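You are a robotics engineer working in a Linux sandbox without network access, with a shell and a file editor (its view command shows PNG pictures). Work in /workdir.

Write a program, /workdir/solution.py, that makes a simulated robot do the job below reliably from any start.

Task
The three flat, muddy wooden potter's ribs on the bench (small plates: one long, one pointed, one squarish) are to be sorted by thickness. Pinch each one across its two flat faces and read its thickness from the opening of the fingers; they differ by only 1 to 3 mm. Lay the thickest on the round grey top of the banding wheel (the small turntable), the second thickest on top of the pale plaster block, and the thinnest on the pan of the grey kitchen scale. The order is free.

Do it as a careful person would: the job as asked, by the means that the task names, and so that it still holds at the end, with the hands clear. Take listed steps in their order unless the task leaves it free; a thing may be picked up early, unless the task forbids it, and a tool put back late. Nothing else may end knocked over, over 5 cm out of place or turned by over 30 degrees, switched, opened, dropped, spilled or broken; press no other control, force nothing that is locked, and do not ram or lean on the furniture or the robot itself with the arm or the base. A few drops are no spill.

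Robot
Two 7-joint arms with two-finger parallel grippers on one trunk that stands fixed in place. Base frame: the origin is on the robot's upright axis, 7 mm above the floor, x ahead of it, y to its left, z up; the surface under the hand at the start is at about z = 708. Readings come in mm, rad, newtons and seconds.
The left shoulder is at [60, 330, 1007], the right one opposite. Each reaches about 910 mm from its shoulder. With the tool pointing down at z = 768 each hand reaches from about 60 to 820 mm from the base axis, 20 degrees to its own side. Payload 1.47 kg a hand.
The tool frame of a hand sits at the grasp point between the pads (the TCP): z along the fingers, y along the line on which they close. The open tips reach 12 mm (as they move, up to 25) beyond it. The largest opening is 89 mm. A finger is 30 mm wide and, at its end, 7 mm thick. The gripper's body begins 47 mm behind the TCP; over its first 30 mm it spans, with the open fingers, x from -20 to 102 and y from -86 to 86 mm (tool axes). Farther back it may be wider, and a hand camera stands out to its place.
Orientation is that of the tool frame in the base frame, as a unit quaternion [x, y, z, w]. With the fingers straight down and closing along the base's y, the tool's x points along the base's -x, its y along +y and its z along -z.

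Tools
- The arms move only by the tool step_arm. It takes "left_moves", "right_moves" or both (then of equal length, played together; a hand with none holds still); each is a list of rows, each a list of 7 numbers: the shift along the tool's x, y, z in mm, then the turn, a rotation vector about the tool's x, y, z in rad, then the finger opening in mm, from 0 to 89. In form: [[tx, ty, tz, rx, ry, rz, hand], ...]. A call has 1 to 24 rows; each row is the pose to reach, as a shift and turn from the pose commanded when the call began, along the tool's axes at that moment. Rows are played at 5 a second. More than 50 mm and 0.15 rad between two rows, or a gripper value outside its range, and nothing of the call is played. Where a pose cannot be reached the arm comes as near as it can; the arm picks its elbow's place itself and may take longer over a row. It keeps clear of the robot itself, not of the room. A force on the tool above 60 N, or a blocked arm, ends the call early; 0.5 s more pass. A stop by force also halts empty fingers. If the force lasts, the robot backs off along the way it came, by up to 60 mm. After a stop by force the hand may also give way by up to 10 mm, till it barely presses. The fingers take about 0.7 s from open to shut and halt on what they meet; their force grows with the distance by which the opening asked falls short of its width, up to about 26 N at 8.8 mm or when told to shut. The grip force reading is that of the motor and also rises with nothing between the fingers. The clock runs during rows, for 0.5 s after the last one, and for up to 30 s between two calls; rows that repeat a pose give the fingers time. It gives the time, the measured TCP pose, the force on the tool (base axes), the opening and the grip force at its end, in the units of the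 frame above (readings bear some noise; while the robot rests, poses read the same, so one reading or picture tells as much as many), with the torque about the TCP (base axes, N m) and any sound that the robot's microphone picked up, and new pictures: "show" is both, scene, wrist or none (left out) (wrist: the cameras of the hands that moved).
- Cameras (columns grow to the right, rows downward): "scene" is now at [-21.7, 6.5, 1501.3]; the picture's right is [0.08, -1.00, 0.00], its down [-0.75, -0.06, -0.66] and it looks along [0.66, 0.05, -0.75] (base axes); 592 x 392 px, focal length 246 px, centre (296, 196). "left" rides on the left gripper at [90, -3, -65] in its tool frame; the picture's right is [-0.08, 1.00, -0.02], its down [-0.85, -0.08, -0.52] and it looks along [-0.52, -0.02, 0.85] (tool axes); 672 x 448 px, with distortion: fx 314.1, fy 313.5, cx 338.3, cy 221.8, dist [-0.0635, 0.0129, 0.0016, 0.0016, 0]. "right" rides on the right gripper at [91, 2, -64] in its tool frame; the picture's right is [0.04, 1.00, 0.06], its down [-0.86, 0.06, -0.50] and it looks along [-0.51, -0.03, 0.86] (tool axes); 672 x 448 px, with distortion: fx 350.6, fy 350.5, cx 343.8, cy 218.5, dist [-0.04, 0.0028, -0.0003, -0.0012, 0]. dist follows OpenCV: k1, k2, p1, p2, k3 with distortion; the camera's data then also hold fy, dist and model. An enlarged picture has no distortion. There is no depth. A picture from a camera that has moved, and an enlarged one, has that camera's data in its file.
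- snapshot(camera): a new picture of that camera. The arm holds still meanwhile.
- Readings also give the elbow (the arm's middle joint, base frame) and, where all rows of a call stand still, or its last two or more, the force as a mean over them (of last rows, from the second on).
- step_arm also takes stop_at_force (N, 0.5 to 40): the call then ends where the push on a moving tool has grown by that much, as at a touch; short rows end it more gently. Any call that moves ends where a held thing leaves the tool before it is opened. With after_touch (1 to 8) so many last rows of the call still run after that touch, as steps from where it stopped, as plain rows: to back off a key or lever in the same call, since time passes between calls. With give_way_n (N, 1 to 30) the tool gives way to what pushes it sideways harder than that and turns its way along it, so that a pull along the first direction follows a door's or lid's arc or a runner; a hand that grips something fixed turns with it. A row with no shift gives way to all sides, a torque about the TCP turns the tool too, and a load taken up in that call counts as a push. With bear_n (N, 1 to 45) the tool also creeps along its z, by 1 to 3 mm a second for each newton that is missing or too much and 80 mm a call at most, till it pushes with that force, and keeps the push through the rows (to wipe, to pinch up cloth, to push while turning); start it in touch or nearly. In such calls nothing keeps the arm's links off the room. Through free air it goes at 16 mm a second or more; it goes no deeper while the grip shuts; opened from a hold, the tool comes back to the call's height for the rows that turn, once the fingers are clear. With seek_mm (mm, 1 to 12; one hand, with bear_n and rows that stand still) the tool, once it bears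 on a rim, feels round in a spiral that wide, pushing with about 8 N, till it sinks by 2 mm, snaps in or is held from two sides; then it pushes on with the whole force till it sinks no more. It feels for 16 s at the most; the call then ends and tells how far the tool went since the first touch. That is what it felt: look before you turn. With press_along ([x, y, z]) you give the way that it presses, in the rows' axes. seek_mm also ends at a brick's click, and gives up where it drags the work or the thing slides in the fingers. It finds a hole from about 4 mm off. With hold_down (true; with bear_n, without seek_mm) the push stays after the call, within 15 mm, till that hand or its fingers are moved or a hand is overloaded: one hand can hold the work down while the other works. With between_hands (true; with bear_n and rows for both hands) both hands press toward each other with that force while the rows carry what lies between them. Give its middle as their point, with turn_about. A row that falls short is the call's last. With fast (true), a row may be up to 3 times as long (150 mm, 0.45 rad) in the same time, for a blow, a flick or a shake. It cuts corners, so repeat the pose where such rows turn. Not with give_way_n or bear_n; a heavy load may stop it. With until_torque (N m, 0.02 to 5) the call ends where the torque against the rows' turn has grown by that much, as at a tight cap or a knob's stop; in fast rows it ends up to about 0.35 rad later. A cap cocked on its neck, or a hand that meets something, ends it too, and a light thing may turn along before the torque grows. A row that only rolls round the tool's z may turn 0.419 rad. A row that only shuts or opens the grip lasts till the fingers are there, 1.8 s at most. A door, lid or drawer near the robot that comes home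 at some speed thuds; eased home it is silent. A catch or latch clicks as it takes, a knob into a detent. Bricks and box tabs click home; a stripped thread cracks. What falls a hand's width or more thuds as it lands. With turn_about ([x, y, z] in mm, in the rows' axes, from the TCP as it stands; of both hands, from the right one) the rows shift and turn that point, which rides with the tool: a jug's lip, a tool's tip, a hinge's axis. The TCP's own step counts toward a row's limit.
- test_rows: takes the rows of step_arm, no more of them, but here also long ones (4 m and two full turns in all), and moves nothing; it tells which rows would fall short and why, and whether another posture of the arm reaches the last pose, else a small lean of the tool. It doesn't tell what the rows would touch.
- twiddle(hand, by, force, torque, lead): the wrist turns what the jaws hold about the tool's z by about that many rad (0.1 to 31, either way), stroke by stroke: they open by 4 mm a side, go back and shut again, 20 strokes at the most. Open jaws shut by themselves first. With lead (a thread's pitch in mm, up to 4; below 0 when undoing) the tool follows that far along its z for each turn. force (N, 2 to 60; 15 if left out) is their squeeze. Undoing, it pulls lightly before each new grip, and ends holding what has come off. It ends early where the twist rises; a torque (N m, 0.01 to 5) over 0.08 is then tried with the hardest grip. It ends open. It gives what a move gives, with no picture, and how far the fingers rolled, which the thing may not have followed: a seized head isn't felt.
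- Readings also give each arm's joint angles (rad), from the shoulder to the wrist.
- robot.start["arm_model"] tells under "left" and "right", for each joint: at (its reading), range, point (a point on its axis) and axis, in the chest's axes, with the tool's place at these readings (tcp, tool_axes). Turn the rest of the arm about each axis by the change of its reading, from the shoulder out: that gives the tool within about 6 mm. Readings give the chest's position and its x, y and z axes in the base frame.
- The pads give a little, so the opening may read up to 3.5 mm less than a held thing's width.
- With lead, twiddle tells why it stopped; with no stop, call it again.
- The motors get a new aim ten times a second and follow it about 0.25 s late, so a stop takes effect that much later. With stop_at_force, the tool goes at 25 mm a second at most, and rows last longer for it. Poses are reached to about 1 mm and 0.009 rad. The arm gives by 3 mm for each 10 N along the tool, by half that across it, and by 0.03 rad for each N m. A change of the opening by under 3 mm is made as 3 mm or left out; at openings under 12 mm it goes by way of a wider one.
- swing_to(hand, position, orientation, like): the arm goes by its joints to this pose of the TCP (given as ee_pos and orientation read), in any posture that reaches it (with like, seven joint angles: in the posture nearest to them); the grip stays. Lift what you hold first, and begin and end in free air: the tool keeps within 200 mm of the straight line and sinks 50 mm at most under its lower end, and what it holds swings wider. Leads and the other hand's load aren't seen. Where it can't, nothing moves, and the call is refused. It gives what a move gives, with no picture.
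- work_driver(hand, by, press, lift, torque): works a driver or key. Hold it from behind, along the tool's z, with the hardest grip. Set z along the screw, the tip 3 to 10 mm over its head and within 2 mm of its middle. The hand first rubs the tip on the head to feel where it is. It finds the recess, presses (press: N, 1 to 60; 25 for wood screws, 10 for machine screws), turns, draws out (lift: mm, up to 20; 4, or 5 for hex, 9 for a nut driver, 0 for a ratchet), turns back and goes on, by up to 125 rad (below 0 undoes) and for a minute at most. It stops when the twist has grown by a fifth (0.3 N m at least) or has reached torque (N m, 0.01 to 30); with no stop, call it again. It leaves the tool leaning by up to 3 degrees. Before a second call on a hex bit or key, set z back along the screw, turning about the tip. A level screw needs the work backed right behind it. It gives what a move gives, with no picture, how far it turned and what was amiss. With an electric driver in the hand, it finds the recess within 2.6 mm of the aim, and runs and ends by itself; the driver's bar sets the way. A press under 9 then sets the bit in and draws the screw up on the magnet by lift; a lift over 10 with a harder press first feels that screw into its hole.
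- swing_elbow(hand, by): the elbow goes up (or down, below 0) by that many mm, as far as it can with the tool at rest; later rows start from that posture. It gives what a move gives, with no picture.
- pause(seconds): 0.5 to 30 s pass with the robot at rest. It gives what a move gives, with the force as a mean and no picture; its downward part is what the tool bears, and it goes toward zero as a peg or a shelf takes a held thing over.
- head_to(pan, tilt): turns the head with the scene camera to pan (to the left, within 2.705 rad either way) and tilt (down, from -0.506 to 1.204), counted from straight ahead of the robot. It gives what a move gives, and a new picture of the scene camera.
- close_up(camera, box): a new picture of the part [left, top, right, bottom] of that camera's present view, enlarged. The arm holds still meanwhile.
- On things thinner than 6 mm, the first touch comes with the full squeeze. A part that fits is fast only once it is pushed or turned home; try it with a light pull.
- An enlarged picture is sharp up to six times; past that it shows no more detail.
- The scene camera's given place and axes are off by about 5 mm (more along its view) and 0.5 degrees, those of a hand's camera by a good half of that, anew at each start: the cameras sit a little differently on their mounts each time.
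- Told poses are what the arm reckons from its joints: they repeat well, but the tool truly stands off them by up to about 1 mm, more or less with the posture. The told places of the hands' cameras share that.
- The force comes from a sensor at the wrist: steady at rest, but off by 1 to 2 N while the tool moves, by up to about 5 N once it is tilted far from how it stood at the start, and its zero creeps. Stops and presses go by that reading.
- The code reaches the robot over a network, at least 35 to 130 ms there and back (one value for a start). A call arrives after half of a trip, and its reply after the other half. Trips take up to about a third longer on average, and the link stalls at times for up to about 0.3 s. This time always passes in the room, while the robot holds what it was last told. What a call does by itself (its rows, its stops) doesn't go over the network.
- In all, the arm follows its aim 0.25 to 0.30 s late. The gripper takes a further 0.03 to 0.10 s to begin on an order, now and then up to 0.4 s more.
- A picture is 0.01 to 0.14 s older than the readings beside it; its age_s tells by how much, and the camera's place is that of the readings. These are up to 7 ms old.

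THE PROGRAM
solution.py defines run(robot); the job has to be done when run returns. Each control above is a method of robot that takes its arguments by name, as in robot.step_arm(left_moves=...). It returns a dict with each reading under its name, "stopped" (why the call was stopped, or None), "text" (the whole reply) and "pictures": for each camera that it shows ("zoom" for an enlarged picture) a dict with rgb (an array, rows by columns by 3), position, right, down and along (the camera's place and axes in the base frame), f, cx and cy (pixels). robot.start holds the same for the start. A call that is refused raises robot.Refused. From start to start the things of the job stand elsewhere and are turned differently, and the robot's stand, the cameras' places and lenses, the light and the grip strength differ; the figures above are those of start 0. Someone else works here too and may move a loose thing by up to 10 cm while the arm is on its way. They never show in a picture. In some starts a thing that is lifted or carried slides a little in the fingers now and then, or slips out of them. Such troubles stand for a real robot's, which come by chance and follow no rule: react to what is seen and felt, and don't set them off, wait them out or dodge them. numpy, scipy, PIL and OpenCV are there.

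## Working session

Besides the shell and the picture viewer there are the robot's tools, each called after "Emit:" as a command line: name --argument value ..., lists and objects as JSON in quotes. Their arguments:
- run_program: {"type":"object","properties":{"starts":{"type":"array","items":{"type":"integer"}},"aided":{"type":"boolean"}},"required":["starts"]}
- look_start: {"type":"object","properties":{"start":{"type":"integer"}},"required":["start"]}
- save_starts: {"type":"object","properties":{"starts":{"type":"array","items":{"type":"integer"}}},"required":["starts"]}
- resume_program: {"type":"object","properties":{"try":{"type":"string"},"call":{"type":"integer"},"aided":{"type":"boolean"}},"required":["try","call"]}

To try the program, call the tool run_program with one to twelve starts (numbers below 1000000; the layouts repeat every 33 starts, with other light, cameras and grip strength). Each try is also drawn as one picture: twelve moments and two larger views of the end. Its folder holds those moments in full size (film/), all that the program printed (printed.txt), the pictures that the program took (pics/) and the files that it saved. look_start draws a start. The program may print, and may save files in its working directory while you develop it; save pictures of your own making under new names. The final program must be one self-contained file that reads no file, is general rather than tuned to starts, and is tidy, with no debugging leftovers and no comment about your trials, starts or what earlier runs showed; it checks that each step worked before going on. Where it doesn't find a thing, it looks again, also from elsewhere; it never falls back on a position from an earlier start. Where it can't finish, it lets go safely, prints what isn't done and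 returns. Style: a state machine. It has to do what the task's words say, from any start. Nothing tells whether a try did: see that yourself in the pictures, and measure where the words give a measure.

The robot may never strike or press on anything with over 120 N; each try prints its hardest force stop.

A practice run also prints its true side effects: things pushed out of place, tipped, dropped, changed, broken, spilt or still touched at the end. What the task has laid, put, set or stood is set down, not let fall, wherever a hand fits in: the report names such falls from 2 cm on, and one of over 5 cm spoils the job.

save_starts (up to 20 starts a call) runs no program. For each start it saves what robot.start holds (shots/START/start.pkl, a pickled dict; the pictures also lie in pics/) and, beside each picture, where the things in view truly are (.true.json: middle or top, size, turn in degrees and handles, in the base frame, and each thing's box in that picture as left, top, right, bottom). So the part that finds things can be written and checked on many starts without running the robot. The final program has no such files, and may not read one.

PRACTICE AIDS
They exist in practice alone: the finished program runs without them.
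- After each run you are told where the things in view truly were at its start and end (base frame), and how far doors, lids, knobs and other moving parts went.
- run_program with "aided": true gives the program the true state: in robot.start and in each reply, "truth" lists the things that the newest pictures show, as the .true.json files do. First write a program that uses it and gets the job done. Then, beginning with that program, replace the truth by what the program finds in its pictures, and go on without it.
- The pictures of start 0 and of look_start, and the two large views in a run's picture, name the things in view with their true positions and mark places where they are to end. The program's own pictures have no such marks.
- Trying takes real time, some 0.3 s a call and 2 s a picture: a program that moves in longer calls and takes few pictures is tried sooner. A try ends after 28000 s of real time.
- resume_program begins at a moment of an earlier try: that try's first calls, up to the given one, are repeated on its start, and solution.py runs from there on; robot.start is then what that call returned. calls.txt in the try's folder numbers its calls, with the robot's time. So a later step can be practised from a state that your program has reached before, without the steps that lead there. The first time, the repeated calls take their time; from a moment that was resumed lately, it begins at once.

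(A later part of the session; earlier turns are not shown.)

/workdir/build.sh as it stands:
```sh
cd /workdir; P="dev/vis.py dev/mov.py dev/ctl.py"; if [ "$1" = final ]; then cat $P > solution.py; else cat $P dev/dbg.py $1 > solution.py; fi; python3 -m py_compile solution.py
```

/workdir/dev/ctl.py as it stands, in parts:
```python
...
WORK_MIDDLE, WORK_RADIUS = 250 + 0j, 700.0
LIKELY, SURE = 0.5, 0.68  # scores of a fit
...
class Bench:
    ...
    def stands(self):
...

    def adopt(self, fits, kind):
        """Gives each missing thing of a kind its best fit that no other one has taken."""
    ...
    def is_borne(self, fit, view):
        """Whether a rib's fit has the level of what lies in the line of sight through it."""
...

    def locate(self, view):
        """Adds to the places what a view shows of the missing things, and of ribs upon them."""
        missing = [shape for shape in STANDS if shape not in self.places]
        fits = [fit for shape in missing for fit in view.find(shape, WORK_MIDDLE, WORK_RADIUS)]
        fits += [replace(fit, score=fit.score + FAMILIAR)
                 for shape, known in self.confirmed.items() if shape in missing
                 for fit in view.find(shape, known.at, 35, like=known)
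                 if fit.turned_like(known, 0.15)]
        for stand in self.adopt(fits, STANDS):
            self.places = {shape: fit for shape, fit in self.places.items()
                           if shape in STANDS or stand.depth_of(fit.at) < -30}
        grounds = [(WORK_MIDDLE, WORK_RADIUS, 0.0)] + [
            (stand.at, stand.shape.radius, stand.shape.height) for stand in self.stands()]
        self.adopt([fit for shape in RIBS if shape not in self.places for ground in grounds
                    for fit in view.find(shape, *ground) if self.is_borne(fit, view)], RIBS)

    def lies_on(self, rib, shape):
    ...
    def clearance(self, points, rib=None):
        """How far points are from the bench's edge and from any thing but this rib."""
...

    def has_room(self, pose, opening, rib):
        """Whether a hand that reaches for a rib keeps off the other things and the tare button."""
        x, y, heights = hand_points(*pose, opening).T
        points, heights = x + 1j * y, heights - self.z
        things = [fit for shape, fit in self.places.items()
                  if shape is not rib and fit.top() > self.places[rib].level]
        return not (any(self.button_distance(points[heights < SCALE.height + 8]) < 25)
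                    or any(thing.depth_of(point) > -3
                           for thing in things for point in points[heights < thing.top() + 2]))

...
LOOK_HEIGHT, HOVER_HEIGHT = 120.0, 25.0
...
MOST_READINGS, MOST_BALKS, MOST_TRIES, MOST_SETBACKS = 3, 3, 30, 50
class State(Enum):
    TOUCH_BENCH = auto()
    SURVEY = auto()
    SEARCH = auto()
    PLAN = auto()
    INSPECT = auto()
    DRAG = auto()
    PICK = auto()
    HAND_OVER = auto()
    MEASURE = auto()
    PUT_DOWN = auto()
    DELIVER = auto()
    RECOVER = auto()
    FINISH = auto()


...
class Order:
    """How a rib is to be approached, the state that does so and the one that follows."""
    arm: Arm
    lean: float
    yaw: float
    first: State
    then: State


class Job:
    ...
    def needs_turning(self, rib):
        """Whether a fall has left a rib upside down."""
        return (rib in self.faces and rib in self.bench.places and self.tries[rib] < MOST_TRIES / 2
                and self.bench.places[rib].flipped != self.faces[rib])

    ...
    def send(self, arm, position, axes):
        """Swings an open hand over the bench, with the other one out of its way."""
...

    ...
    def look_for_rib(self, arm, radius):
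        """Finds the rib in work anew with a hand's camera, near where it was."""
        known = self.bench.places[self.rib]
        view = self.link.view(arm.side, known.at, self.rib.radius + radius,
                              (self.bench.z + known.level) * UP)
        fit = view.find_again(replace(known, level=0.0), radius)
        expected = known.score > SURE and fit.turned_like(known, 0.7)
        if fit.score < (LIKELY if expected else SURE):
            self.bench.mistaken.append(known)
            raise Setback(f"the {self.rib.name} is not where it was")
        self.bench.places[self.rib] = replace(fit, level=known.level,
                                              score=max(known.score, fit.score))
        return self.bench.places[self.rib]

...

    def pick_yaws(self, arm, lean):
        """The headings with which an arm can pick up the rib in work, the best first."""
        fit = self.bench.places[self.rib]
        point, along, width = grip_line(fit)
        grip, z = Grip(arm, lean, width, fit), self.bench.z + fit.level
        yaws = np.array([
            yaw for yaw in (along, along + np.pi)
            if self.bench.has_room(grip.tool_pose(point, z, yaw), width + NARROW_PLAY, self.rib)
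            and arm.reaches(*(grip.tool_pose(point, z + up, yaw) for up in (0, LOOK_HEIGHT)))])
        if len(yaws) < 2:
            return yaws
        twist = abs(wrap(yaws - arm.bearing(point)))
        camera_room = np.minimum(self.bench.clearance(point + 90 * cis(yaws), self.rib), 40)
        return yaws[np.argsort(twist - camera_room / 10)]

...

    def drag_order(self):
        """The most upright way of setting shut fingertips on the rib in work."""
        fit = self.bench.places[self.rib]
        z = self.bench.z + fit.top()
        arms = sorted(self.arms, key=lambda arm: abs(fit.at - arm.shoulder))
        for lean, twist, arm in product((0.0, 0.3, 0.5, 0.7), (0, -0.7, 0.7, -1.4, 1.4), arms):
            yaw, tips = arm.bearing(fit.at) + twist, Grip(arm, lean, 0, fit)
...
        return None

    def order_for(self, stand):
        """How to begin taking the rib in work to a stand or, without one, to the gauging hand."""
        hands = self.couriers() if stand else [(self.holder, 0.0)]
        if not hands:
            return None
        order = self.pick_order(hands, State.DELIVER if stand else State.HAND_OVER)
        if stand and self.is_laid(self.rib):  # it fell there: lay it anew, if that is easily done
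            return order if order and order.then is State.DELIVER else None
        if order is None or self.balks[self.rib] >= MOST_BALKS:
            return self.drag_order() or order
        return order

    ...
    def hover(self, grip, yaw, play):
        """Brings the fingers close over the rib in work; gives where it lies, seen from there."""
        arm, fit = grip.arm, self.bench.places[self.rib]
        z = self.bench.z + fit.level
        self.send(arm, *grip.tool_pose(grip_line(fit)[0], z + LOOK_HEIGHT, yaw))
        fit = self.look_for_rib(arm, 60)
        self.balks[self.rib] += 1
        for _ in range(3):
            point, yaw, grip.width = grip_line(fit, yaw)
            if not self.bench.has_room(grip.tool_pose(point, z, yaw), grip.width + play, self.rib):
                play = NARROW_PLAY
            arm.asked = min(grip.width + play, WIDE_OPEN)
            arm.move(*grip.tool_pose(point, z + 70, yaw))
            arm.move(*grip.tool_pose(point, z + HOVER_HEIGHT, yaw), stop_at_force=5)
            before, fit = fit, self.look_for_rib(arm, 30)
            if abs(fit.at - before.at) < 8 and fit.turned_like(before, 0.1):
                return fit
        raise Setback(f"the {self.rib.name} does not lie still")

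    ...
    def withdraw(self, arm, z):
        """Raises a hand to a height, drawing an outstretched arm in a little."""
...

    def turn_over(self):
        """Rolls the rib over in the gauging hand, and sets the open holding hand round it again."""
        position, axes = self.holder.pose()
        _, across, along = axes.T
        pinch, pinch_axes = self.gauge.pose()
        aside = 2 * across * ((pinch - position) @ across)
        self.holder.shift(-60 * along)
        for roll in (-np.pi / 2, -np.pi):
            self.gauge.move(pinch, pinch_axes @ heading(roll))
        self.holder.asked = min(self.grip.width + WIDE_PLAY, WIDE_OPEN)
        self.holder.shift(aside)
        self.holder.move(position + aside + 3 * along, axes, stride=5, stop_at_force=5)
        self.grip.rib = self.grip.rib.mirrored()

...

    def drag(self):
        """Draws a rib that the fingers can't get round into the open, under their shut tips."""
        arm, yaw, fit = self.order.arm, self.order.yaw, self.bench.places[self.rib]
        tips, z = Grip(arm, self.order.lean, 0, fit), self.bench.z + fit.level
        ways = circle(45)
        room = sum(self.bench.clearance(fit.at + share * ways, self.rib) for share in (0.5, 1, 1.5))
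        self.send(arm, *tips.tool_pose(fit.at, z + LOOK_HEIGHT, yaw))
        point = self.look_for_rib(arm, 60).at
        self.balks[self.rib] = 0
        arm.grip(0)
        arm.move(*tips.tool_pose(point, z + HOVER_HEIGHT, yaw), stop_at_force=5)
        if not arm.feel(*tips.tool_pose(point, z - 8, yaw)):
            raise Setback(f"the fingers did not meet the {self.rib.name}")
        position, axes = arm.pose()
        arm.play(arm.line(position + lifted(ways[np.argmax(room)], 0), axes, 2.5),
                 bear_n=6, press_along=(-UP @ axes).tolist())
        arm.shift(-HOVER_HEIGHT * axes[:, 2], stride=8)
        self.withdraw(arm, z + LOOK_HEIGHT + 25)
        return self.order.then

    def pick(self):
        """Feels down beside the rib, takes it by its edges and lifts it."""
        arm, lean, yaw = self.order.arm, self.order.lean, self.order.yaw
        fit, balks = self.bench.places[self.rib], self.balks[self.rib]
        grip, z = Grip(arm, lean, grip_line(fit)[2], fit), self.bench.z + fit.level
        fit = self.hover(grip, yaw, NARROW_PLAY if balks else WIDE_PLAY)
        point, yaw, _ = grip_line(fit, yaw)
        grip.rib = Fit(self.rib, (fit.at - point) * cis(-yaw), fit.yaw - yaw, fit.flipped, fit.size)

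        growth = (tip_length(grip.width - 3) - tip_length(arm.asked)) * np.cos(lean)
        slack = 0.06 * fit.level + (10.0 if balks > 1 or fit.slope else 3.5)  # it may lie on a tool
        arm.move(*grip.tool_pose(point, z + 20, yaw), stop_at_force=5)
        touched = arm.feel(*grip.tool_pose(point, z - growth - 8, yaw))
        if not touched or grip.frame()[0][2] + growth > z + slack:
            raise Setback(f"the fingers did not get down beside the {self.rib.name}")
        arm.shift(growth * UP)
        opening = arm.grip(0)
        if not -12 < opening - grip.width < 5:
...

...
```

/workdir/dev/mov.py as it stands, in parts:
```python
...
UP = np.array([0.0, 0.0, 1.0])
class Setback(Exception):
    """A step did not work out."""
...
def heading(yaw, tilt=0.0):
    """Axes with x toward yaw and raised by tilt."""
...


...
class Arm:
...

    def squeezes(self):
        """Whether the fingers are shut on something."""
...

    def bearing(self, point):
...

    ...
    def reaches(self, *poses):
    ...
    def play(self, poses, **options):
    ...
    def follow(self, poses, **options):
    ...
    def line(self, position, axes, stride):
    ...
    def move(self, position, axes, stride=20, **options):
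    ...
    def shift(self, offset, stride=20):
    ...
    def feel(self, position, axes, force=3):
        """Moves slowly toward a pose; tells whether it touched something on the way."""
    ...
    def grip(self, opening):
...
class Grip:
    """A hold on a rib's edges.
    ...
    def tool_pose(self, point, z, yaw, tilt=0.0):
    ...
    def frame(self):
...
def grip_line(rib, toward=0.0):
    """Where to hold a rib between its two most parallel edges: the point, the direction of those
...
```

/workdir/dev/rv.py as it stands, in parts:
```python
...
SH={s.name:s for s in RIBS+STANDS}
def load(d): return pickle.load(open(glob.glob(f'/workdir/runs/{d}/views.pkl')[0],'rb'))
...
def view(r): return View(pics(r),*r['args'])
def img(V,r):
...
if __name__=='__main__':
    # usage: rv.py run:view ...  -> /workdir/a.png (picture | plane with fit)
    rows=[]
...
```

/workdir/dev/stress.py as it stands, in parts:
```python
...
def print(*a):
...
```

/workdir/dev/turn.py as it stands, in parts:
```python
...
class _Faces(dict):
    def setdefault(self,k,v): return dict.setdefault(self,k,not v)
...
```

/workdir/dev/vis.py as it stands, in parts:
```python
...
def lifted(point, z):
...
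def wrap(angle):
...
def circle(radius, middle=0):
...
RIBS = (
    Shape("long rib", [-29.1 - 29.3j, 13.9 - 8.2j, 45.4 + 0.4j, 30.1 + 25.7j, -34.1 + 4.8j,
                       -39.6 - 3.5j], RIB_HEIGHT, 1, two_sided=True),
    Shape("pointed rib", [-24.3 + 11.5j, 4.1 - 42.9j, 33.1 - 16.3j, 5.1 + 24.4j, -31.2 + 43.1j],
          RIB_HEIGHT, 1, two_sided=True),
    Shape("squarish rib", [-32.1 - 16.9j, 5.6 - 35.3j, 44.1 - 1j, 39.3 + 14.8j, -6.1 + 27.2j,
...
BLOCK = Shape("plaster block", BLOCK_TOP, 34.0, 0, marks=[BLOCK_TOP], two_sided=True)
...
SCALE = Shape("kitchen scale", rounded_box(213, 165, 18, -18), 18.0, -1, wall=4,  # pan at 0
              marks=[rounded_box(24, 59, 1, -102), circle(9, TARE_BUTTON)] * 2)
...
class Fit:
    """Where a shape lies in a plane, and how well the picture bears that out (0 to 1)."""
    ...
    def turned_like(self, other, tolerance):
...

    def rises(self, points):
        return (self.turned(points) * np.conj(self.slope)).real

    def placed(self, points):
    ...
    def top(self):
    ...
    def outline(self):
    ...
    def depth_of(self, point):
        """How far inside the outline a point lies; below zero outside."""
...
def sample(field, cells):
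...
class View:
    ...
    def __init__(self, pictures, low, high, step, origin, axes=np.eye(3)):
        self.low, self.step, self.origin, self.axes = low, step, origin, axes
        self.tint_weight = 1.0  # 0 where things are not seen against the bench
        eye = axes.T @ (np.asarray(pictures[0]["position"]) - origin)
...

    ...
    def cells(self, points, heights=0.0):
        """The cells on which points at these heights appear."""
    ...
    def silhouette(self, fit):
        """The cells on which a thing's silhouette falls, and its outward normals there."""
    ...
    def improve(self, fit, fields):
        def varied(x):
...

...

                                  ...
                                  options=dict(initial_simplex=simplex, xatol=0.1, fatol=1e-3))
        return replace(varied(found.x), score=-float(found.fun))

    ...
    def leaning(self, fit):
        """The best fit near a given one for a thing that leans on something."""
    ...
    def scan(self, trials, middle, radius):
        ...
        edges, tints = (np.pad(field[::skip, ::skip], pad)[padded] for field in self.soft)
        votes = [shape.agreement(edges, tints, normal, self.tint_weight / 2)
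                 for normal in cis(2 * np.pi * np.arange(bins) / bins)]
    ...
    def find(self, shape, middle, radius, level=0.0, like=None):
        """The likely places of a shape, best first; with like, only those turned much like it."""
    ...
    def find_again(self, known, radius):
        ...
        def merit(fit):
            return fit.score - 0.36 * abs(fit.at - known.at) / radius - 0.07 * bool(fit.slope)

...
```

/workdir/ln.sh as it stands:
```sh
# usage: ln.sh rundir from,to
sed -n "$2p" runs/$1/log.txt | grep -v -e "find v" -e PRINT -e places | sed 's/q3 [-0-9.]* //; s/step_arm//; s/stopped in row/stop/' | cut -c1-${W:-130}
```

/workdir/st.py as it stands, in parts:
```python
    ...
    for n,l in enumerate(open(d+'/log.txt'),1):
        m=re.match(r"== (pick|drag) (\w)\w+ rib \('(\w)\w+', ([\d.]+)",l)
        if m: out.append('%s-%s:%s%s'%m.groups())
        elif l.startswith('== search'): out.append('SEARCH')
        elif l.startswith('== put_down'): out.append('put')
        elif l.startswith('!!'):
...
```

```bash
cd /workdir/dev; cat > t8.py <<'EOF'
from rv import *
import time
R=load('014_start3')
for i in (10,13,14,15,16,17,18,19,20):
    r=R[i]; V=view(r)
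    if not sample(V.seen.astype(float),np.array([V.cells(593-153j)]))[0]: continue
    F=V.find(RIBS[1],250+0j,700); t=time.process_time()
    out=[]
    for k,f in enumerate(F):
        g=V.leaning(f); out.append((g.score,k,f.score,abs(g.at-(593-153j)),abs(g.slope)))
    print(i,len(r['pics']),'%.1fs'%(time.process_time()-t),[tuple(round(float(x),2) for x in o) for o in sorted(out)[::-1][:3]], 'true:',[tuple(round(float(x),2) for x in o) for o in out if o[3]<20])
    F=V.find(RIBS[1],593-153j,40); print('    local',[(round(f.score,2),round(V.leaning(f).score,2)) for f in F])
r=R[10]; V=view(r); im=img(V,r); c=V.cells(593-153j); x,y=int(c.real),int(c.imag)
cv2.imwrite('/workdir/a.png',cv2.resize(im[y-150:y+150,x-150:x+150].transpose(1,0,2)[::-1,::-1,::-1],None,fx=2,fy=2))
EOF
python3 t8.py
```

```text
10 4 2.7s [(0.72, 12.0, 0.39, 2.02, 0.39), (0.69, 6.0, 0.48, 3.0, 0.43), (0.67, 0.0, 0.61, 250.04, 0.32)] true: [(0.69, 6.0, 0.48, 3.0, 0.43), (0.72, 12.0, 0.39, 2.02, 0.39)]
    local [(0.48, 0.69), (0.41, 0.47), (0.39, 0.72), (0.35, 0.43), (0.3, 0.37)]
15 4 2.8s [(0.71, 14.0, 0.39, 1.81, 0.38), (0.69, 6.0, 0.47, 3.08, 0.43), (0.67, 0.0, 0.61, 250.01, 0.31)] true: [(0.69, 6.0, 0.47, 3.08, 0.43), (0.71, 14.0, 0.39, 1.81, 0.38)]
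    local [(0.47, 0.69), (0.41, 0.46), (0.39, 0.71), (0.35, 0.46), (0.32, 0.5)]
17 4 2.7s [(0.72, 12.0, 0.39, 1.92, 0.39), (0.69, 4.0, 0.48, 3.13, 0.43), (0.67, 0.0, 0.61, 249.8, 0.31)] true: [(0.69, 4.0, 0.48, 3.13, 0.43), (0.72, 12.0, 0.39, 1.92, 0.39)]
    local [(0.48, 0.69), (0.39, 0.72), (0.35, 0.46), (0.3, 0.43), (0.25, 0.37)]
19 1 2.9s [(0.67, 3.0, 0.49, 11.87, 0.59), (0.66, 2.0, 0.54, 250.79, 0.35), (0.59, 0.0, 0.58, 2.66, 0.06)] true: [(0.59, 0.0, 0.58, 2.66, 0.06), (0.67, 3.0, 0.49, 11.87, 0.59), (0.55, 12.0, 0.34, 2.12, 0.27)]
    local [(0.58, 0.59), (0.49, 0.67), (0.47, 0.67), (0.34, 0.55), (0.28, 0.35)]
```

View /workdir/a.png

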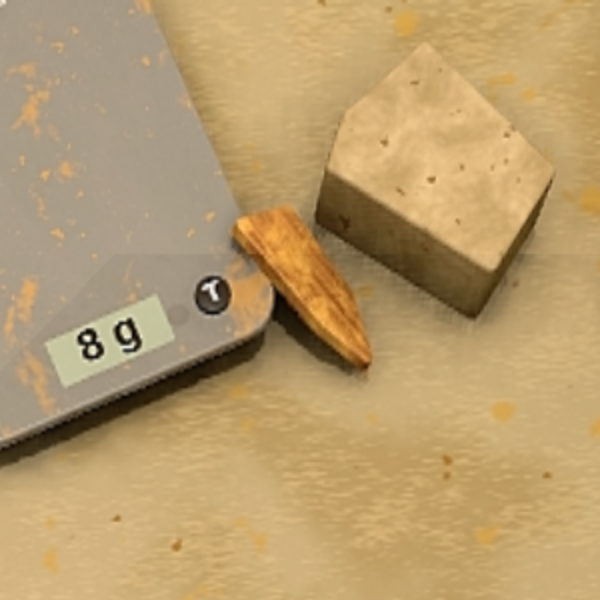

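```bash
cd /workdir; a=$(sed -n 810,818p runs/014_start3/log.txt | grep -o "find v[0-9]*" | head -1 | tr -dc 0-9); b=$(sed -n 1400,1405p runs/014_start3/log.txt | grep -o "find v[0-9]*" | head -1| tr -dc 0-9); c=$(sed -n 2458,2468p runs/014_start3/log.txt | grep -o "find v[0-9]*" | tail -1| tr -dc 0-9); d=$(sed -n 1088,1096p runs/014_start10/log.txt | grep -o "find v[0-9]*" | tail -1| tr -dc 0-9); echo $a $b $c $d; cd dev; python3 rv.py 014_start3:$a 014_start3:$b 014_start3:$c 014_start10:$d; cd ..; sed -n 1070,1090p runs/014_start10/log.txt | grep -E "find.*long" | cut -c1-100; sh ln.sh 014_start3 1207,1213 | cut -c1-100
```

```text
69 120 212 92
    find v90 r700 long (611.7,102.4) yaw175 sz1.05 lv0 s0.83 next 0.62 
    find v90 r142 long (675.4,-226.1) yaw180 sz0.98 lv18 s0.45 next 0.42 
    find v91 r700 long (581.6,114.6) yaw79 sz0.94 lv0 s0.50 next 0.49 
    find v91 r107 long (686.3,215.7) yaw12 sz0.95 lv81 s0.40 next 0.33 
    again long (482.8,318.4) yaw-137 sz1.04 lv0 s0.58 slope 0.00 d 0.7
  #517 948.2  l [483.4, 318.5, 752.0] op 41.9 F [0.1, 0.4, 0.6] g 0.0 q7 1.16  
  #518 950.1  l [483.9, 317.7, 739.7] op 41.9 F [-0.2, 0.8, 1.5] g 0.1 q7 1.16 stop 7 (left hand): t
  #519 950.9  l [484.0, 317.6, 740.8] op 41.9 F [0.1, 0.7, 1.0] g 0.1 q7 1.16  
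  #520 952.5  l [484.0, 317.6, 740.8] op 0.0 F [0.0, 0.7, 0.6] g 19.7 q7 1.16  
  #521 954.0  l [484.0, 317.6, 740.9] op 41.5 F [0.0, 0.6, 0.8] g 0.0 q7 1.16  
!! SETBACK the fingers did not close on the long rib
```

View /workdir/a.png

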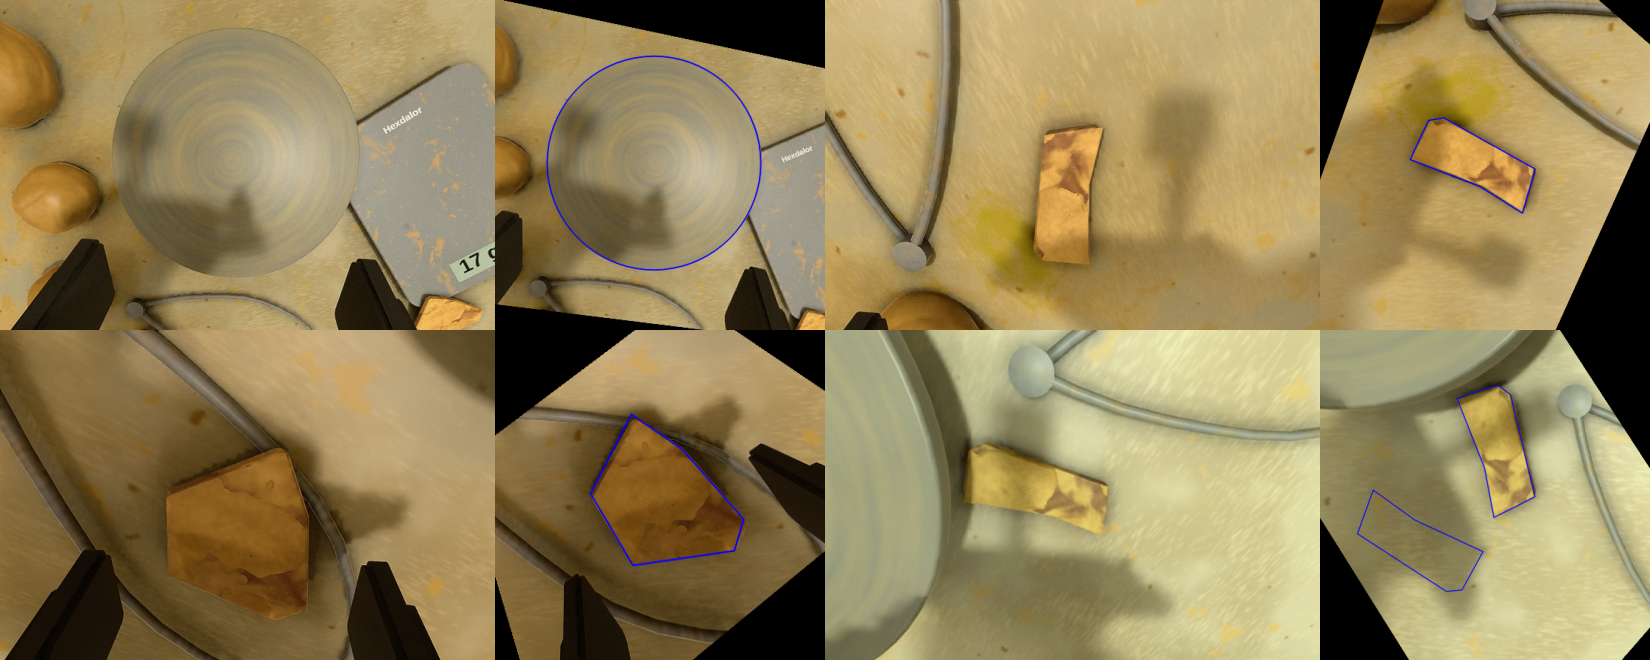

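```bash
cd /workdir; cat dev/t3.py; ls runs | tr '\n' ' '; nproc; du -sh runs; ls shots | wc -l
```

```text
from vis import *
import vis,glob,pickle,sys,time
N={'long rib':('long wooden rib',-2.9+1.8j,0),'pointed rib':('pointed wooden rib',-.9-.1j,0),'squarish rib':('square wooden rib',-3.6+3.8j,0),'plaster block':('plaster block',2.5+3.9j,0),'banding wheel':('banding wheel_top',0,0),'kitchen scale':('kitchen scale pan_top',0,90)}
def tr(T,sh):
    n,o,dy=N[sh.name]; t=T[n]; a=np.radians(t['yaw']); return flat(t.get('centre',t.get('top')))+o*cis(a),a+np.radians(dy)
def rep(F,c,a):
    ok=lambda f:abs(f.at-c)<33 and (f.shape is WHEEL or (abs(wrap(f.yaw-a))<.2 and not f.flipped)); g=[f for f in F if ok(f)]; b=[f for f in F if not ok(f)]
    s='%.2f'%b[0].score if b else '0.00'
    if not g: return '0.00/'+s+' 99 1.00'
    f=g[0]; return '%.2f/%s %2.0f %.2f'%(f.score,s,abs(f.at-c),f.size)
def one(d):
    S=pickle.load(open(d,'rb')); T=S['T']; z=T['long wooden rib']['foot_top_z'][0]; t0=time.time()
    V=View(S['tiles'],200-600j,1100+620j,1.0,np.array([0,0,715.]))
    o=d[12:19]+' '+' | '.join(rep(V.find(sh,250,690),*tr(T,sh)) for sh in RIBS+STANDS)+' %.1f'%(time.time()-t0); t0=time.time(); L=[]
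    for sh in RIBS+STANDS:
        c,a=tr(T,sh); h=(sh.radius+60)*(1+1j)
        V=View([S[N[sh.name][0]+'z']],c-h,c+h,0.5 if sh.radius<70 else 1.0,np.array([0,0,z])); L.append(rep(V.find(sh,c,100),c,a))
    return o+'\n        '+' | '.join(L)+' %.1f'%(time.time()-t0)
if __name__=='__main__':
    from multiprocessing import Pool
    import re
    O=Pool(2).map(one,sorted(glob.glob('../runs/005*/probe.pkl')))
    A=np.array([re.findall(r'(\S+)/(\S+) +(\d+) (\S+)',o.split(' ',1)[1]) for o in O],float)
    if len(sys.argv)>1: print('\n'.join(O))
    np.set_printoptions(precision=2,linewidth=200,suppress=True)
    print('min',A[...,0].min(0)); print('fal',A[...,1].max(0)); print('mar',(A[...,0]-A[...,1]).min(0)); print('err',A[...,2].max(0)); print('siz',A[...,3].mean(0))
003_start0 004_start21 004_start4 005_start34 005_start36 005_start39 005_start40 005_start41 005_start43 005_start44 005_start45 005_start53 005_start62 005_start63 005_start64 006_start0 007_start0 008_start1 008_start2 008_start3 008_start4 008_start5 008_start6 009_start1 009_start2 009_start3 009_start5 010_start10 010_start15 010_start18 010_start20 010_start21 010_start29 010_start30 010_start7 010_start8 010_start9 011_start0 011_start10 011_start18 011_start3 012_start10 013_start0 014_start10 014_start3 2
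2.6G	runs
33
```

```bash
cd /workdir/dev; cat > t9.py <<'EOF'
from rv import *
import re,os
KEY={'long rib':'long w','pointed rib':'pointe','squarish rib':'square'}
def one(d):
    try: R=load(d)
    except Exception as e: return []
    L=open(f'/workdir/runs/{d}/log.txt').read().split('\n'); T={}; at={}
    for l in L:
        m=re.match(r'\s+TRUE (.{6}) \[([-\d.]+), ([-\d.]+), ([-\d.]+)\] ([-\d.]+) (\d+)',l)
        if m: T[m[1]]=[float(x) for x in m.groups()[1:]]
        m=re.match(r'\s+find v(\d+)',l)
        if m: at.setdefault(int(m[1]),dict(T))
    out=[]; seen=set()
    for i,r in enumerate(R):
        if i not in at or not np.allclose(r['args'][3][:2],0): continue
        Q=[q for q in r['finds'] if q[0] in KEY and KEY[q[0]] in at[i]]
        key=(len(r['pics']),tuple((q[0],q[2],*np.round(np.array(at[i][KEY[q[0]]])/10)) for q in Q))
        if not Q or key in seen: continue
        seen.add(key); V=view(r)
        for q in Q:
            t=at[i][KEY[q[0]]]
            for c in q[5][:8]:
                f=Fit(SH[q[0]],*c); cells,n=V.silhouette(f); e,ti=(sample(x,cells) for x in V.sharp)
                E=(e*np.conj(n)**2).real.mean(); Tn=-(ti*np.conj(n)).real.mean()
                near=abs(f.at-complex(*t[:2]))<18; flatt=min(t[4],180-t[4])<3
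                ok=near and abs(wrap(f.yaw-np.radians(t[3])))<.15 and f.flipped==(t[4]>90)
                onrib=any(abs(f.at-complex(*u[:2]))<45 for k,u in at[i].items() if k in KEY.values())
                kind=(0 if flatt else 3) if ok else 1 if onrib else 2
                out.append((0 if len(r['pics'])>1 else 1 if q[2]>30 else 2,kind,E,Tn,d,i,q[0],f.at))
    return out
if __name__=='__main__':
    from multiprocessing import Pool
    D=[os.path.basename(d) for d in sorted(glob.glob('/workdir/runs/0*')) if os.path.basename(d)>'009' and os.path.exists(d+'/views.pkl')]
    O=sum(Pool(2).map(one,D,1),[]); pickle.dump(O,open('/tmp/et.pkl','wb'))
    im=np.full((440,1320,3),255,np.uint8)
    for v in range(3):
        for g in np.arange(0,1.01,.2):
            cv2.line(im,(v*440+int(20+g*400),20),(v*440+int(20+g*400),420),(220,)*3); cv2.line(im,(v*440+20,int(420-g*400)),(v*440+420,int(420-g*400)),(220,)*3)
    for k,col in ((1,(0,170,255)),(2,(0,0,255)),(3,(255,0,0)),(0,(0,150,0))):
        for o in O:
            if o[1]==k: cv2.circle(im,(o[0]*440+int(20+o[2]*400),int(420-o[3]*400)),2,col,-1)
    cv2.imwrite('/workdir/a.png',im)
    for o in sorted([o for o in O if o[1]==0],key=lambda o:o[2]+o[3])[:14]: print(o[0],'%.2f %.2f'%o[2:4],*o[4:7],np.round(o[7]))
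EOF
time python3 t9.py
```

```text
2 0.30 0.30 012_start10 91 long rib (566+209j)
2 0.24 0.39 010_start15 17 squarish rib (522+78j)
1 0.25 0.39 010_start15 35 squarish rib (515+74j)
1 0.29 0.38 012_start10 35 pointed rib (275-113j)
2 0.27 0.41 014_start3 51 squarish rib (499+66j)
2 0.29 0.40 009_start2 37 pointed rib (432+23j)
2 0.29 0.42 014_start3 230 pointed rib (546-187j)
1 0.30 0.41 014_start10 24 pointed rib (333-110j)
1 0.28 0.42 014_start10 2 long rib (482+90j)
1 0.29 0.43 012_start10 2 long rib (481+90j)
1 0.41 0.32 014_start3 261 pointed rib (642-213j)
2 0.32 0.42 014_start3 8 pointed rib (343+252j)
2 0.28 0.48 013_start0 22 pointed rib (372+219j)
1 0.37 0.39 010_start30 19 long rib (816+255j)
real	1m0.915s
user	1m38.455s
sys	0m4.282s
```

View /workdir/a.png

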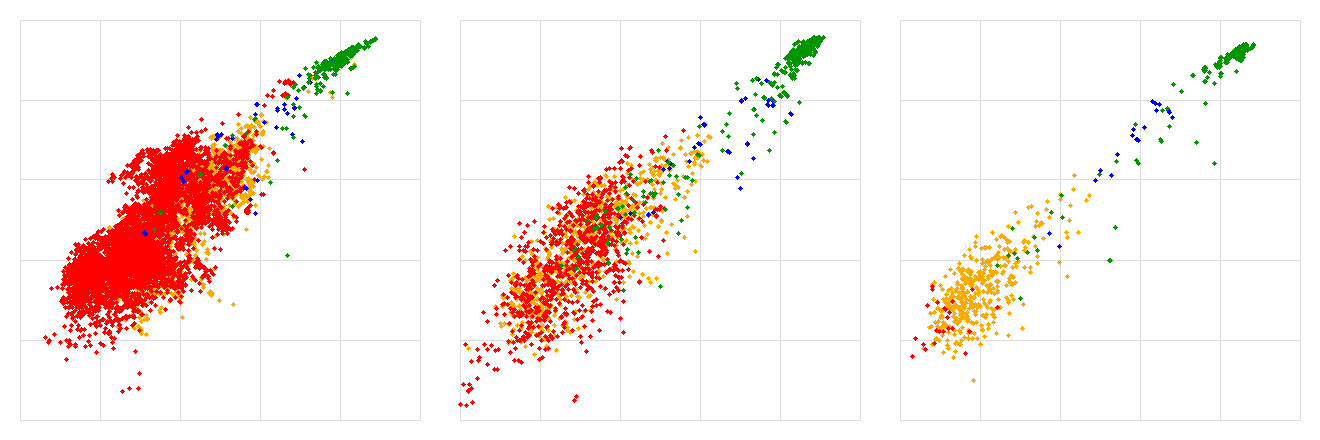

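```bash
cd /workdir/dev; python3 t3.py; cp vis.py /tmp/vis_old.py; sed -i 's|self.tint_weight = 1.0  #|self.tint_weight = 0.4  #|; s|normal, self.tint_weight / 2)|normal, self.tint_weight)|' vis.py; python3 t3.py
```

```text
min [0.58 0.82 0.81 0.68 0.56 0.7  0.8  0.89 0.9  0.67 0.63 0.74]
fal [0.67 0.62 0.6  0.   0.53 0.52 0.58 0.51 0.58 0.   0.63 0.54]
mar [0.07 0.25 0.27 0.68 0.1  0.2  0.28 0.41 0.35 0.67 0.09 0.25]
err [25. 22. 19. 30. 25. 24.  5.  4.  4.  7.  6.  7.]
siz [1.04 1.05 1.01 0.97 1.03 1.02 1.04 1.05 1.01 1.   1.03 1.02]
min [0.63 0.8  0.78 0.69 0.56 0.69 0.79 0.87 0.88 0.72 0.63 0.74]
fal [0.63 0.6  0.58 0.   0.53 0.51 0.57 0.47 0.56 0.   0.63 0.53]
mar [0.13 0.25 0.28 0.69 0.1  0.2  0.27 0.42 0.34 0.72 0.09 0.25]
err [25. 22. 19. 27. 25. 24.  5.  4.  4.  6.  6.  7.]
siz [1.03 1.05 1.01 0.98 1.03 1.02 1.04 1.05 1.01 1.   1.03 1.02]
```

```bash
cd /workdir; python3 - <<'EOF'
def sub(s,a,b):
    assert s.count(a)==1,(s.count(a),a)
    return s.replace(a,b)
v=open('dev/vis.py').read()
v=sub(v,"        return replace(varied(found.x), score=-float(found.fun))","        handicap = 0.07 if fit.slope else 0.0  # a free slope fits anything a little better\n        return replace(varied(found.x), score=-float(found.fun) - handicap)")
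v=sub(v," / radius - 0.07 * bool(fit.slope)"," / radius")
v=sub(v,'''    def rises(self, points):''','''    def lies_like(self, other):
        return abs(self.at - other.at) < 8 and self.turned_like(other, 0.12)

    def rises(self, points):''')
open('dev/vis.py','w').write(v)

s=open('dev/ctl.py').read()
s=sub(s,'''    def locate(self, view):''','''    def rib_fits(self, rib, view):
        """Where a rib may be: flat on the bench or on a stand, or else leaning on something."""
        grounds = [(WORK_MIDDLE, WORK_RADIUS, 0.0)] + [
            (stand.at, stand.shape.radius, stand.top()) for stand in self.stands()]
        found = [fit for ground in grounds for fit in view.find(rib, *ground)]
        fits = [fit for fit in found if self.is_borne(fit, view)]
        if all(fit.score < SURE for fit in fits):
            fits += [view.leaning(fit) for fit in found if fit.level == 0 and fit.score > 0.3]
        return fits

    def locate(self, view):''')
s=sub(s,'''        grounds = [(WORK_MIDDLE, WORK_RADIUS, 0.0)] + [
            (stand.at, stand.shape.radius, stand.shape.height) for stand in self.stands()]
        self.adopt([fit for shape in RIBS if shape not in self.places for ground in grounds
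                    for fit in view.find(shape, *ground) if self.is_borne(fit, view)], RIBS)
''','''        self.adopt([fit for rib in RIBS if rib not in self.places
                    for fit in self.rib_fits(rib, view)], RIBS)
''')
s=sub(s,'''    def has_room(self''','''    def ways_out(self, rib):
        """Short moves of a rib toward open bench, the best first."""
        ways = circle(45)[::2]
        room = sum(self.clearance(self.places[rib].at + share * ways, rib) for share in (0.5, 1, 2))
        return ways[np.argsort(-room)[:len(ways) // 2]]

    def is_propped(self, rib):
        """Whether a rib leans on a stand or on another rib."""
        fit = self.places[rib]
        depth = max((other.depth_of(point) for other in self.places.values() if other is not fit
                     for point in fit.placed(rib.points)), default=-np.inf)
        return fit.level == 0 and depth > (-8 if fit.slope else 3)

    def has_room(self''')
s=sub(s,"    INSPECT = auto()\n","    INSPECT = auto()\n    APPROACH = auto()\n")
s=sub(s,'''"""How a rib is to be approached, the state that does so and the one that follows."""''','''"""How a rib is to be approached, and the two states that follow."""''')
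s=sub(s,"self.tries[rib] < MOST_TRIES / 2","self.tries[rib] < MOST_TRIES - 8")
s=sub(s,'''        expected = known.score > SURE and fit.turned_like(known, 0.7)
        if fit.score < (LIKELY if expected else SURE):
''','''        support = min(known.score, SURE) - LIKELY if fit.turned_like(known, 0.7) else 0.0
        if fit.score + support < SURE:
''')
s=sub(s,'''    def pick_yaws(self, arm, lean):''','''    def lookout(self, arm, lean, yaw):
        """A hand's pose for its first look at the rib in work."""
        fit = self.bench.places[self.rib]
        return Grip(arm, lean, 0, fit).tool_pose(fit.at, self.bench.z + fit.level + LOOK_HEIGHT, yaw)

    def pick_yaws(self, arm, lean):''')
s=sub(s,"and arm.reaches(*(grip.tool_pose(point, z + up, yaw) for up in (0, LOOK_HEIGHT)))])","and arm.reaches(grip.tool_pose(point, z, yaw), self.lookout(arm, lean, yaw))])")
s=sub(s,'''        z = self.bench.z + fit.top()
        arms''','''        arms''')
s=sub(s,'''            yaw, tips = arm.bearing(fit.at) + twist, Grip(arm, lean, 0, fit)
            poses = [tips.tool_pose(fit.at, z + up, yaw) for up in (3, LOOK_HEIGHT)]
            if self.bench.has_room(poses[0], 0, self.rib) and arm.reaches(*poses):
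''','''            yaw = arm.bearing(fit.at) + twist
            pose = Grip(arm, lean, 0, fit).tool_pose(fit.at, self.bench.z + fit.top() + 3, yaw)
            if (self.bench.has_room(pose, 0, self.rib)
                    and arm.reaches(pose, self.lookout(arm, lean, yaw))):
''')
s=sub(s,'''    def order_for(self, stand):''','''    def push_line(self, arm, lean, yaw):
        """A pose of shut fingertips behind the rib in work if it is propped, and the way on."""
        if not self.bench.is_propped(self.rib):
            return None
        fit = self.bench.places[self.rib]
        tips, crest = Grip(arm, lean, 0, fit), fit.top() + np.ptp(fit.rises(self.rib.outline))
        for way, ground in product(self.bench.ways_out(self.rib), (0, SCALE.height, BLOCK.height)):
            behind = fit.at + way * (((fit.outline() - fit.at) / way).real.min() - 20 / abs(way))
            pose = tips.tool_pose(behind, self.bench.z + ground + 2.5, yaw)
            if ground + 4 < crest and self.bench.has_room(pose, 0, self.rib) and arm.reaches(pose):
                return pose, 1.3 * way
        return None

    def order_for(self, stand):''')
s=sub(s,'''        fit = self.bench.places[self.rib]
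        arms = sorted''','''        fit = self.bench.places[self.rib]
        arms = sorted''')
a=s.index("    def drag_order(self):"); b=s.index("    def push_line")
s=s[:a]+s[b:]
s=sub(s,'''    def order_for(self, stand):''','''    def shift_order(self):
        """The most upright way of shifting the rib in work with shut fingertips."""
        fit = self.bench.places[self.rib]
        arms = sorted(self.arms, key=lambda arm: abs(fit.at - arm.shoulder))
        for lean, twist, arm in product((0.0, 0.3, 0.5, 0.7), (0, -0.7, 0.7, -1.4, 1.4), arms):
            yaw = arm.bearing(fit.at) + twist
            on_top = Grip(arm, lean, 0, fit).tool_pose(fit.at, self.bench.z + fit.top() + 3, yaw)
            if not arm.reaches(self.lookout(arm, lean, yaw)):
                continue
            if self.push_line(arm, lean, yaw):
                return Order(arm, lean, yaw, State.PUSH, State.SURVEY)
            if self.bench.has_room(on_top, 0, self.rib) and arm.reaches(on_top):
                return Order(arm, lean, yaw, State.DRAG, State.SURVEY)
        return None

    def order_for(self, stand):''')
s=sub(s,"self.drag_order() or order","self.shift_order() or order")
s=sub(s,"    DRAG = auto()\n","    PUSH = auto()\n    DRAG = auto()\n")
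s=sub(s,'''        self.send(arm, *grip.tool_pose(grip_line(fit)[0], z + LOOK_HEIGHT, yaw))
        fit = self.look_for_rib(arm, 60)
        self.balks[self.rib] += 1
''','')
s=sub(s,"if abs(fit.at - before.at) < 8 and fit.turned_like(before, 0.1):","if fit.lies_like(before):")
s=sub(s,'''        fit = self.hover(grip''','''        self.balks[self.rib] += 1
        fit = self.hover(grip''')
a=s.index("    def drag(self):"); b=s.index("    def pick(self):")
s=s[:a]+'''    def approach(self):
        """Brings the hand over the rib in work, and plans anew unless it lies as was thought."""
        order, known = self.order, self.bench.places[self.rib]
        self.send(order.arm, *self.lookout(order.arm, order.lean, order.yaw))
        return order.first if self.look_for_rib(order.arm, 60).lies_like(known) else State.PLAN

    def push(self):
        """Pushes a rib that the fingers can't get round off what it leans on."""
        arm = self.order.arm
        line = self.push_line(arm, self.order.lean, self.order.yaw)
        if line is None:
            return State.PLAN
        (position, axes), way = line
        arm.grip(0)
        arm.move(position + 50 * UP, axes, stop_at_force=5)
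        if arm.feel(position, axes):
            arm.shift(2 * UP)
        arm.feel(arm.pose()[0] + lifted(way, 0), axes, force=5)
        self.withdraw(arm, self.bench.z + LOOK_HEIGHT + 25)
        self.balks[self.rib] = 0
        return self.order.then

    def drag(self):
        """Draws a rib that the fingers can't get round into the open, under their shut tips."""
        arm, yaw, fit = self.order.arm, self.order.yaw, self.bench.places[self.rib]
        tips, z = Grip(arm, self.order.lean, 0, fit), self.bench.z + fit.level
        self.balks[self.rib] = 0
        arm.grip(0)
        arm.move(*tips.tool_pose(fit.at, z + HOVER_HEIGHT, yaw), stop_at_force=5)
        if not arm.feel(*tips.tool_pose(fit.at, z - 8, yaw)) or tips.frame()[0][2] > z + 20:
            raise Setback(f"the fingers did not meet the {self.rib.name}")
        position, axes = arm.pose()
        arm.play(arm.line(position + lifted(self.bench.ways_out(self.rib)[0], 0), axes, 2.5),
                 bear_n=6, press_along=(-UP @ axes).tolist())
        arm.shift(-HOVER_HEIGHT * axes[:, 2], stride=8)
        self.withdraw(arm, z + LOOK_HEIGHT + 25)
        return self.order.then

'''+s[b:]
s=sub(s,'''        self.holder.shift(-60 * along)
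        for roll in (-np.pi / 2, -np.pi):
            self.gauge.move(pinch, pinch_axes @ heading(roll))
''','''        roll = -np.copysign(np.pi, self.gauge.wrist_angle())
        self.holder.shift(-110 * along)
        for share, rise in ((0.5, 50), (1.0, 0)):
            self.gauge.move(pinch + rise * UP, pinch_axes @ heading(share * roll))
''')
s=sub(s,"        self.holder.shift(aside)\n","        self.holder.shift(aside + 60 * along)\n")
s=sub(s,'''        return Grip(arm, lean, 0, fit).tool_pose(fit.at, self.bench.z + fit.level + LOOK_HEIGHT, yaw)
''','''        z = self.bench.z + fit.level + LOOK_HEIGHT
        return Grip(arm, lean, 0, fit).tool_pose(fit.at, z, yaw)
''')
open('dev/ctl.py','w').write(s)
m=open('dev/mov.py').read()
m=sub(m,'''    def squeezes(self):''','''    def wrist_angle(self):
        return self.link.readings[self.side + "_joint angles"][-1]

    def squeezes(self):''')
open('dev/mov.py','w').write(m)
t=open('st.py').read()
t=t.replace('(pick|drag)','(pick|drag|push)').replace("        elif l.startswith('== put_down')","        elif l.startswith('== approach'): out.append('.')\n        elif l.startswith('== measure'): out.append('M')\n        elif l.startswith('== put_down')")
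open('st.py','w').write(t)
EOF
awk 'length>100{print FILENAME": "FNR}' dev/vis.py dev/mov.py dev/ctl.py; python3 -m pyflakes --version; sh build.sh dev/stress.py
```

```text
python3.13: No module named pyflakes
```

Emit:
run_program --starts '[3]' --aided true

```text
start 3: the program ran to its end; ended at 1163 s after 584 calls; force stops 0; side effects: pointed rib tipped; picture: runs/015_start3/film.png
truly, at the start (base frame, mm): long wooden rib middle [413.0, 395.0, 710.0], turned -120.0 degrees; banding wheel top [709.0, 190.0, 787.0], turned -91.0 degrees; pointed wooden rib middle [329.0, 245.0, 709.0], turned 97.0 degrees; plaster block middle [630.0, -215.0, 723.0], turned -59.0 degrees; square wooden rib middle [300.0, 94.0, 709.0], turned 12.0 degrees; kitchen scale pan top [653.0, -15.0, 724.0], turned -67.0 degrees; middle-sized clay ball middle [580.0, 411.0, 737.0]; kitchen scale tare button middle [579.0, -106.0, 726.0], slid to -0.0 (shut 0.0, open 2.0); calliper leg middle [489.0, 261.0, 715.0], turned to 0.0 degrees (shut 0.0, open 70.0); lid callipers middle [521.0, 231.0, 709.0], turned -111.0 degrees; kitchen scale middle [637.0, -22.0, 715.0], turned -67.0 degrees; small clay ball middle [700.0, 396.0, 734.0]; muddy round sponge middle [516.0, 634.0, 718.0]; banding wheel top middle [709.0, 190.0, 779.0], turned to -0.0 degrees (shut 0.0, open 360.0); small clay lump middle [635.0, 600.0, 720.0]; dry clay scrap middle [631.0, 625.0, 712.0], turned -112.0 degrees
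truly, at the end (base frame, mm): long wooden rib middle [712.0, 192.0, 791.0], turned 146.0 degrees; pointed wooden rib middle [414.0, 29.0, 709.0], turned -15.0 degrees; plaster block middle [630.0, -215.0, 723.0], turned -59.0 degrees; square wooden rib middle [486.0, 209.0, 709.0], turned -124.0 degrees; kitchen scale pan top [653.0, -15.0, 724.0], turned -67.0 degrees; calliper leg middle [492.0, 259.0, 715.0], turned to 0.4 degrees (shut 0.0, open 70.0); lid callipers middle [524.0, 228.0, 709.0], turned -112.0 degrees; kitchen scale tare button middle [579.0, -106.0, 726.0], slid to -0.0 (shut 0.0, open 2.0); kitchen scale middle [637.0, -22.0, 715.0], turned -67.0 degrees; banding wheel top middle [709.0, 190.0, 779.0], turned to 0.0 degrees (shut 0.0, open 360.0); top bench drawer middle [425.0, 273.0, 566.0], slid to 0.0 (shut 0.0, open 360.0); banding wheel middle [709.0, 190.0, 731.0], turned -91.0 degrees; middle-sized clay ball middle [580.0, 411.0, 737.0]; small clay ball middle [700.0, 396.0, 734.0]
truly, parts that move: kitchen scale tare button slides from 0 (shut) to 2 (open) mm: -0 at the start, -0 to -0 on the way, -0 at the end; calliper leg turns from 0 (shut) to 70 (open) degrees: 0 at the start, 0 to 0.4 on the way, 0.4 at the end; banding wheel top turns from 0 (shut) to 360 (open) degrees: -0 at the start, -0 to 0.1 on the way, 0 at the end; top bench drawer slides from 0 (shut) to 360 (open) mm: 0 at the start, 0 to 0 on the way, 0 at the end; left cupboard door turns from 0 (shut) to 100 (open) degrees: 0 at the start, 0 to 0 on the way, 0 at the end; middle bench drawer slides from 0 (shut) to 360 (open) mm: 0 at the start, 0 to 0 on the way, 0 at the end
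Not done: the pointed rib is not on its place.
Not done: the squarish rib is not on its place.
```

```bash
cd /workdir; python3 st.py 015; grep -n "return self.order.first" dev/ctl.py; grep -E "^==|^!!" runs/015_start3/log.txt | tail -12 | cut -c1-90
```

```text
runs/015_start3 pick-l:l0.0 pick-p:r0.0 push-p:r0.0 drag-p:r0.0 pick-p:l0.0 M put pick-s:r0.0 drag-l:r0.3 drag-s:l0.0 pick-l:l0.2 pick-s:r0.1 pick-l:l0.0 pick-l:l0.0 M put push-s:r0.0 pick-p:r0.0 drag-s:r0.0 pick-l:l0.0 drag-p:r0.0 pick-s:r0.0 pick-p:r0.0 drag-p:r0.0 pick-p:r0.0 put pick-p:l0.0 [1005 left hand fell short of its aim] [1010 left hand fell short of its aim] [1015 left hand fell short of its aim] [1020 left hand fell short of its aim] [1025 left hand fell short of its aim] [1030 left hand fell short of its aim] [1035 left hand fell short of its aim] [1040 left hand fell short of its aim] [1045 left hand fell short of its aim] [1050 left hand fell short of its aim] [1055 left hand fell short of its aim] [1060 left hand fell short of its aim] [1065 left hand fell short of its aim] [1070 left hand fell short of its aim] [1075 left hand fell short of its aim] [1080 left hand fell short of its aim] [1085 left hand fell short of its aim] [1090 left hand fell short of its aim] [1095 left hand fell short of its aim] [1100 left hand fell short of its aim] [1105 left hand fell short of its aim] [1110 left hand fell short of its aim] [1115 left hand fell short of its aim] [1120 left hand fell short of its aim] [1125 left hand fell short of its aim] [1130 left hand fell short of its aim] [1135 left hand fell short of its aim] [1140 left hand fell short of its aim] [1145 left hand fell short of its aim] [1150 left hand fell short of its aim] [1155 left hand fell short of its aim] [1160 left hand fell short of its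 aim] [1165 left hand fell short of its aim] [1170 left hand fell short of its aim] [1175 left hand fell short of its aim] [1180 left hand fell short of its aim] [1185 left hand fell short of its aim] [1190 left hand fell short of its aim] [1195 left hand fell short of its aim] [1200 left hand fell short of its aim] [1205 left hand fell short of its aim] [1210 left hand fell short of its aim] [1215 left hand fell short of its aim] [1220 left hand fell short of its aim]
555:                    return self.order.first
!! SETBACK the left hand fell short of its aim
== recover pointed rib ('left', 0.0) bench 706.7 cpu 189
!! SETBACK the left hand fell short of its aim
== recover pointed rib ('left', 0.0) bench 706.7 cpu 189
!! SETBACK the left hand fell short of its aim
== recover pointed rib ('left', 0.0) bench 706.7 cpu 189
!! SETBACK the left hand fell short of its aim
== recover pointed rib ('left', 0.0) bench 706.7 cpu 190
!! SETBACK the left hand fell short of its aim
== recover pointed rib ('left', 0.0) bench 706.7 cpu 190
!! SETBACK the left hand fell short of its aim
== finish pointed rib ('left', 0.0) bench 706.7 cpu 190
```

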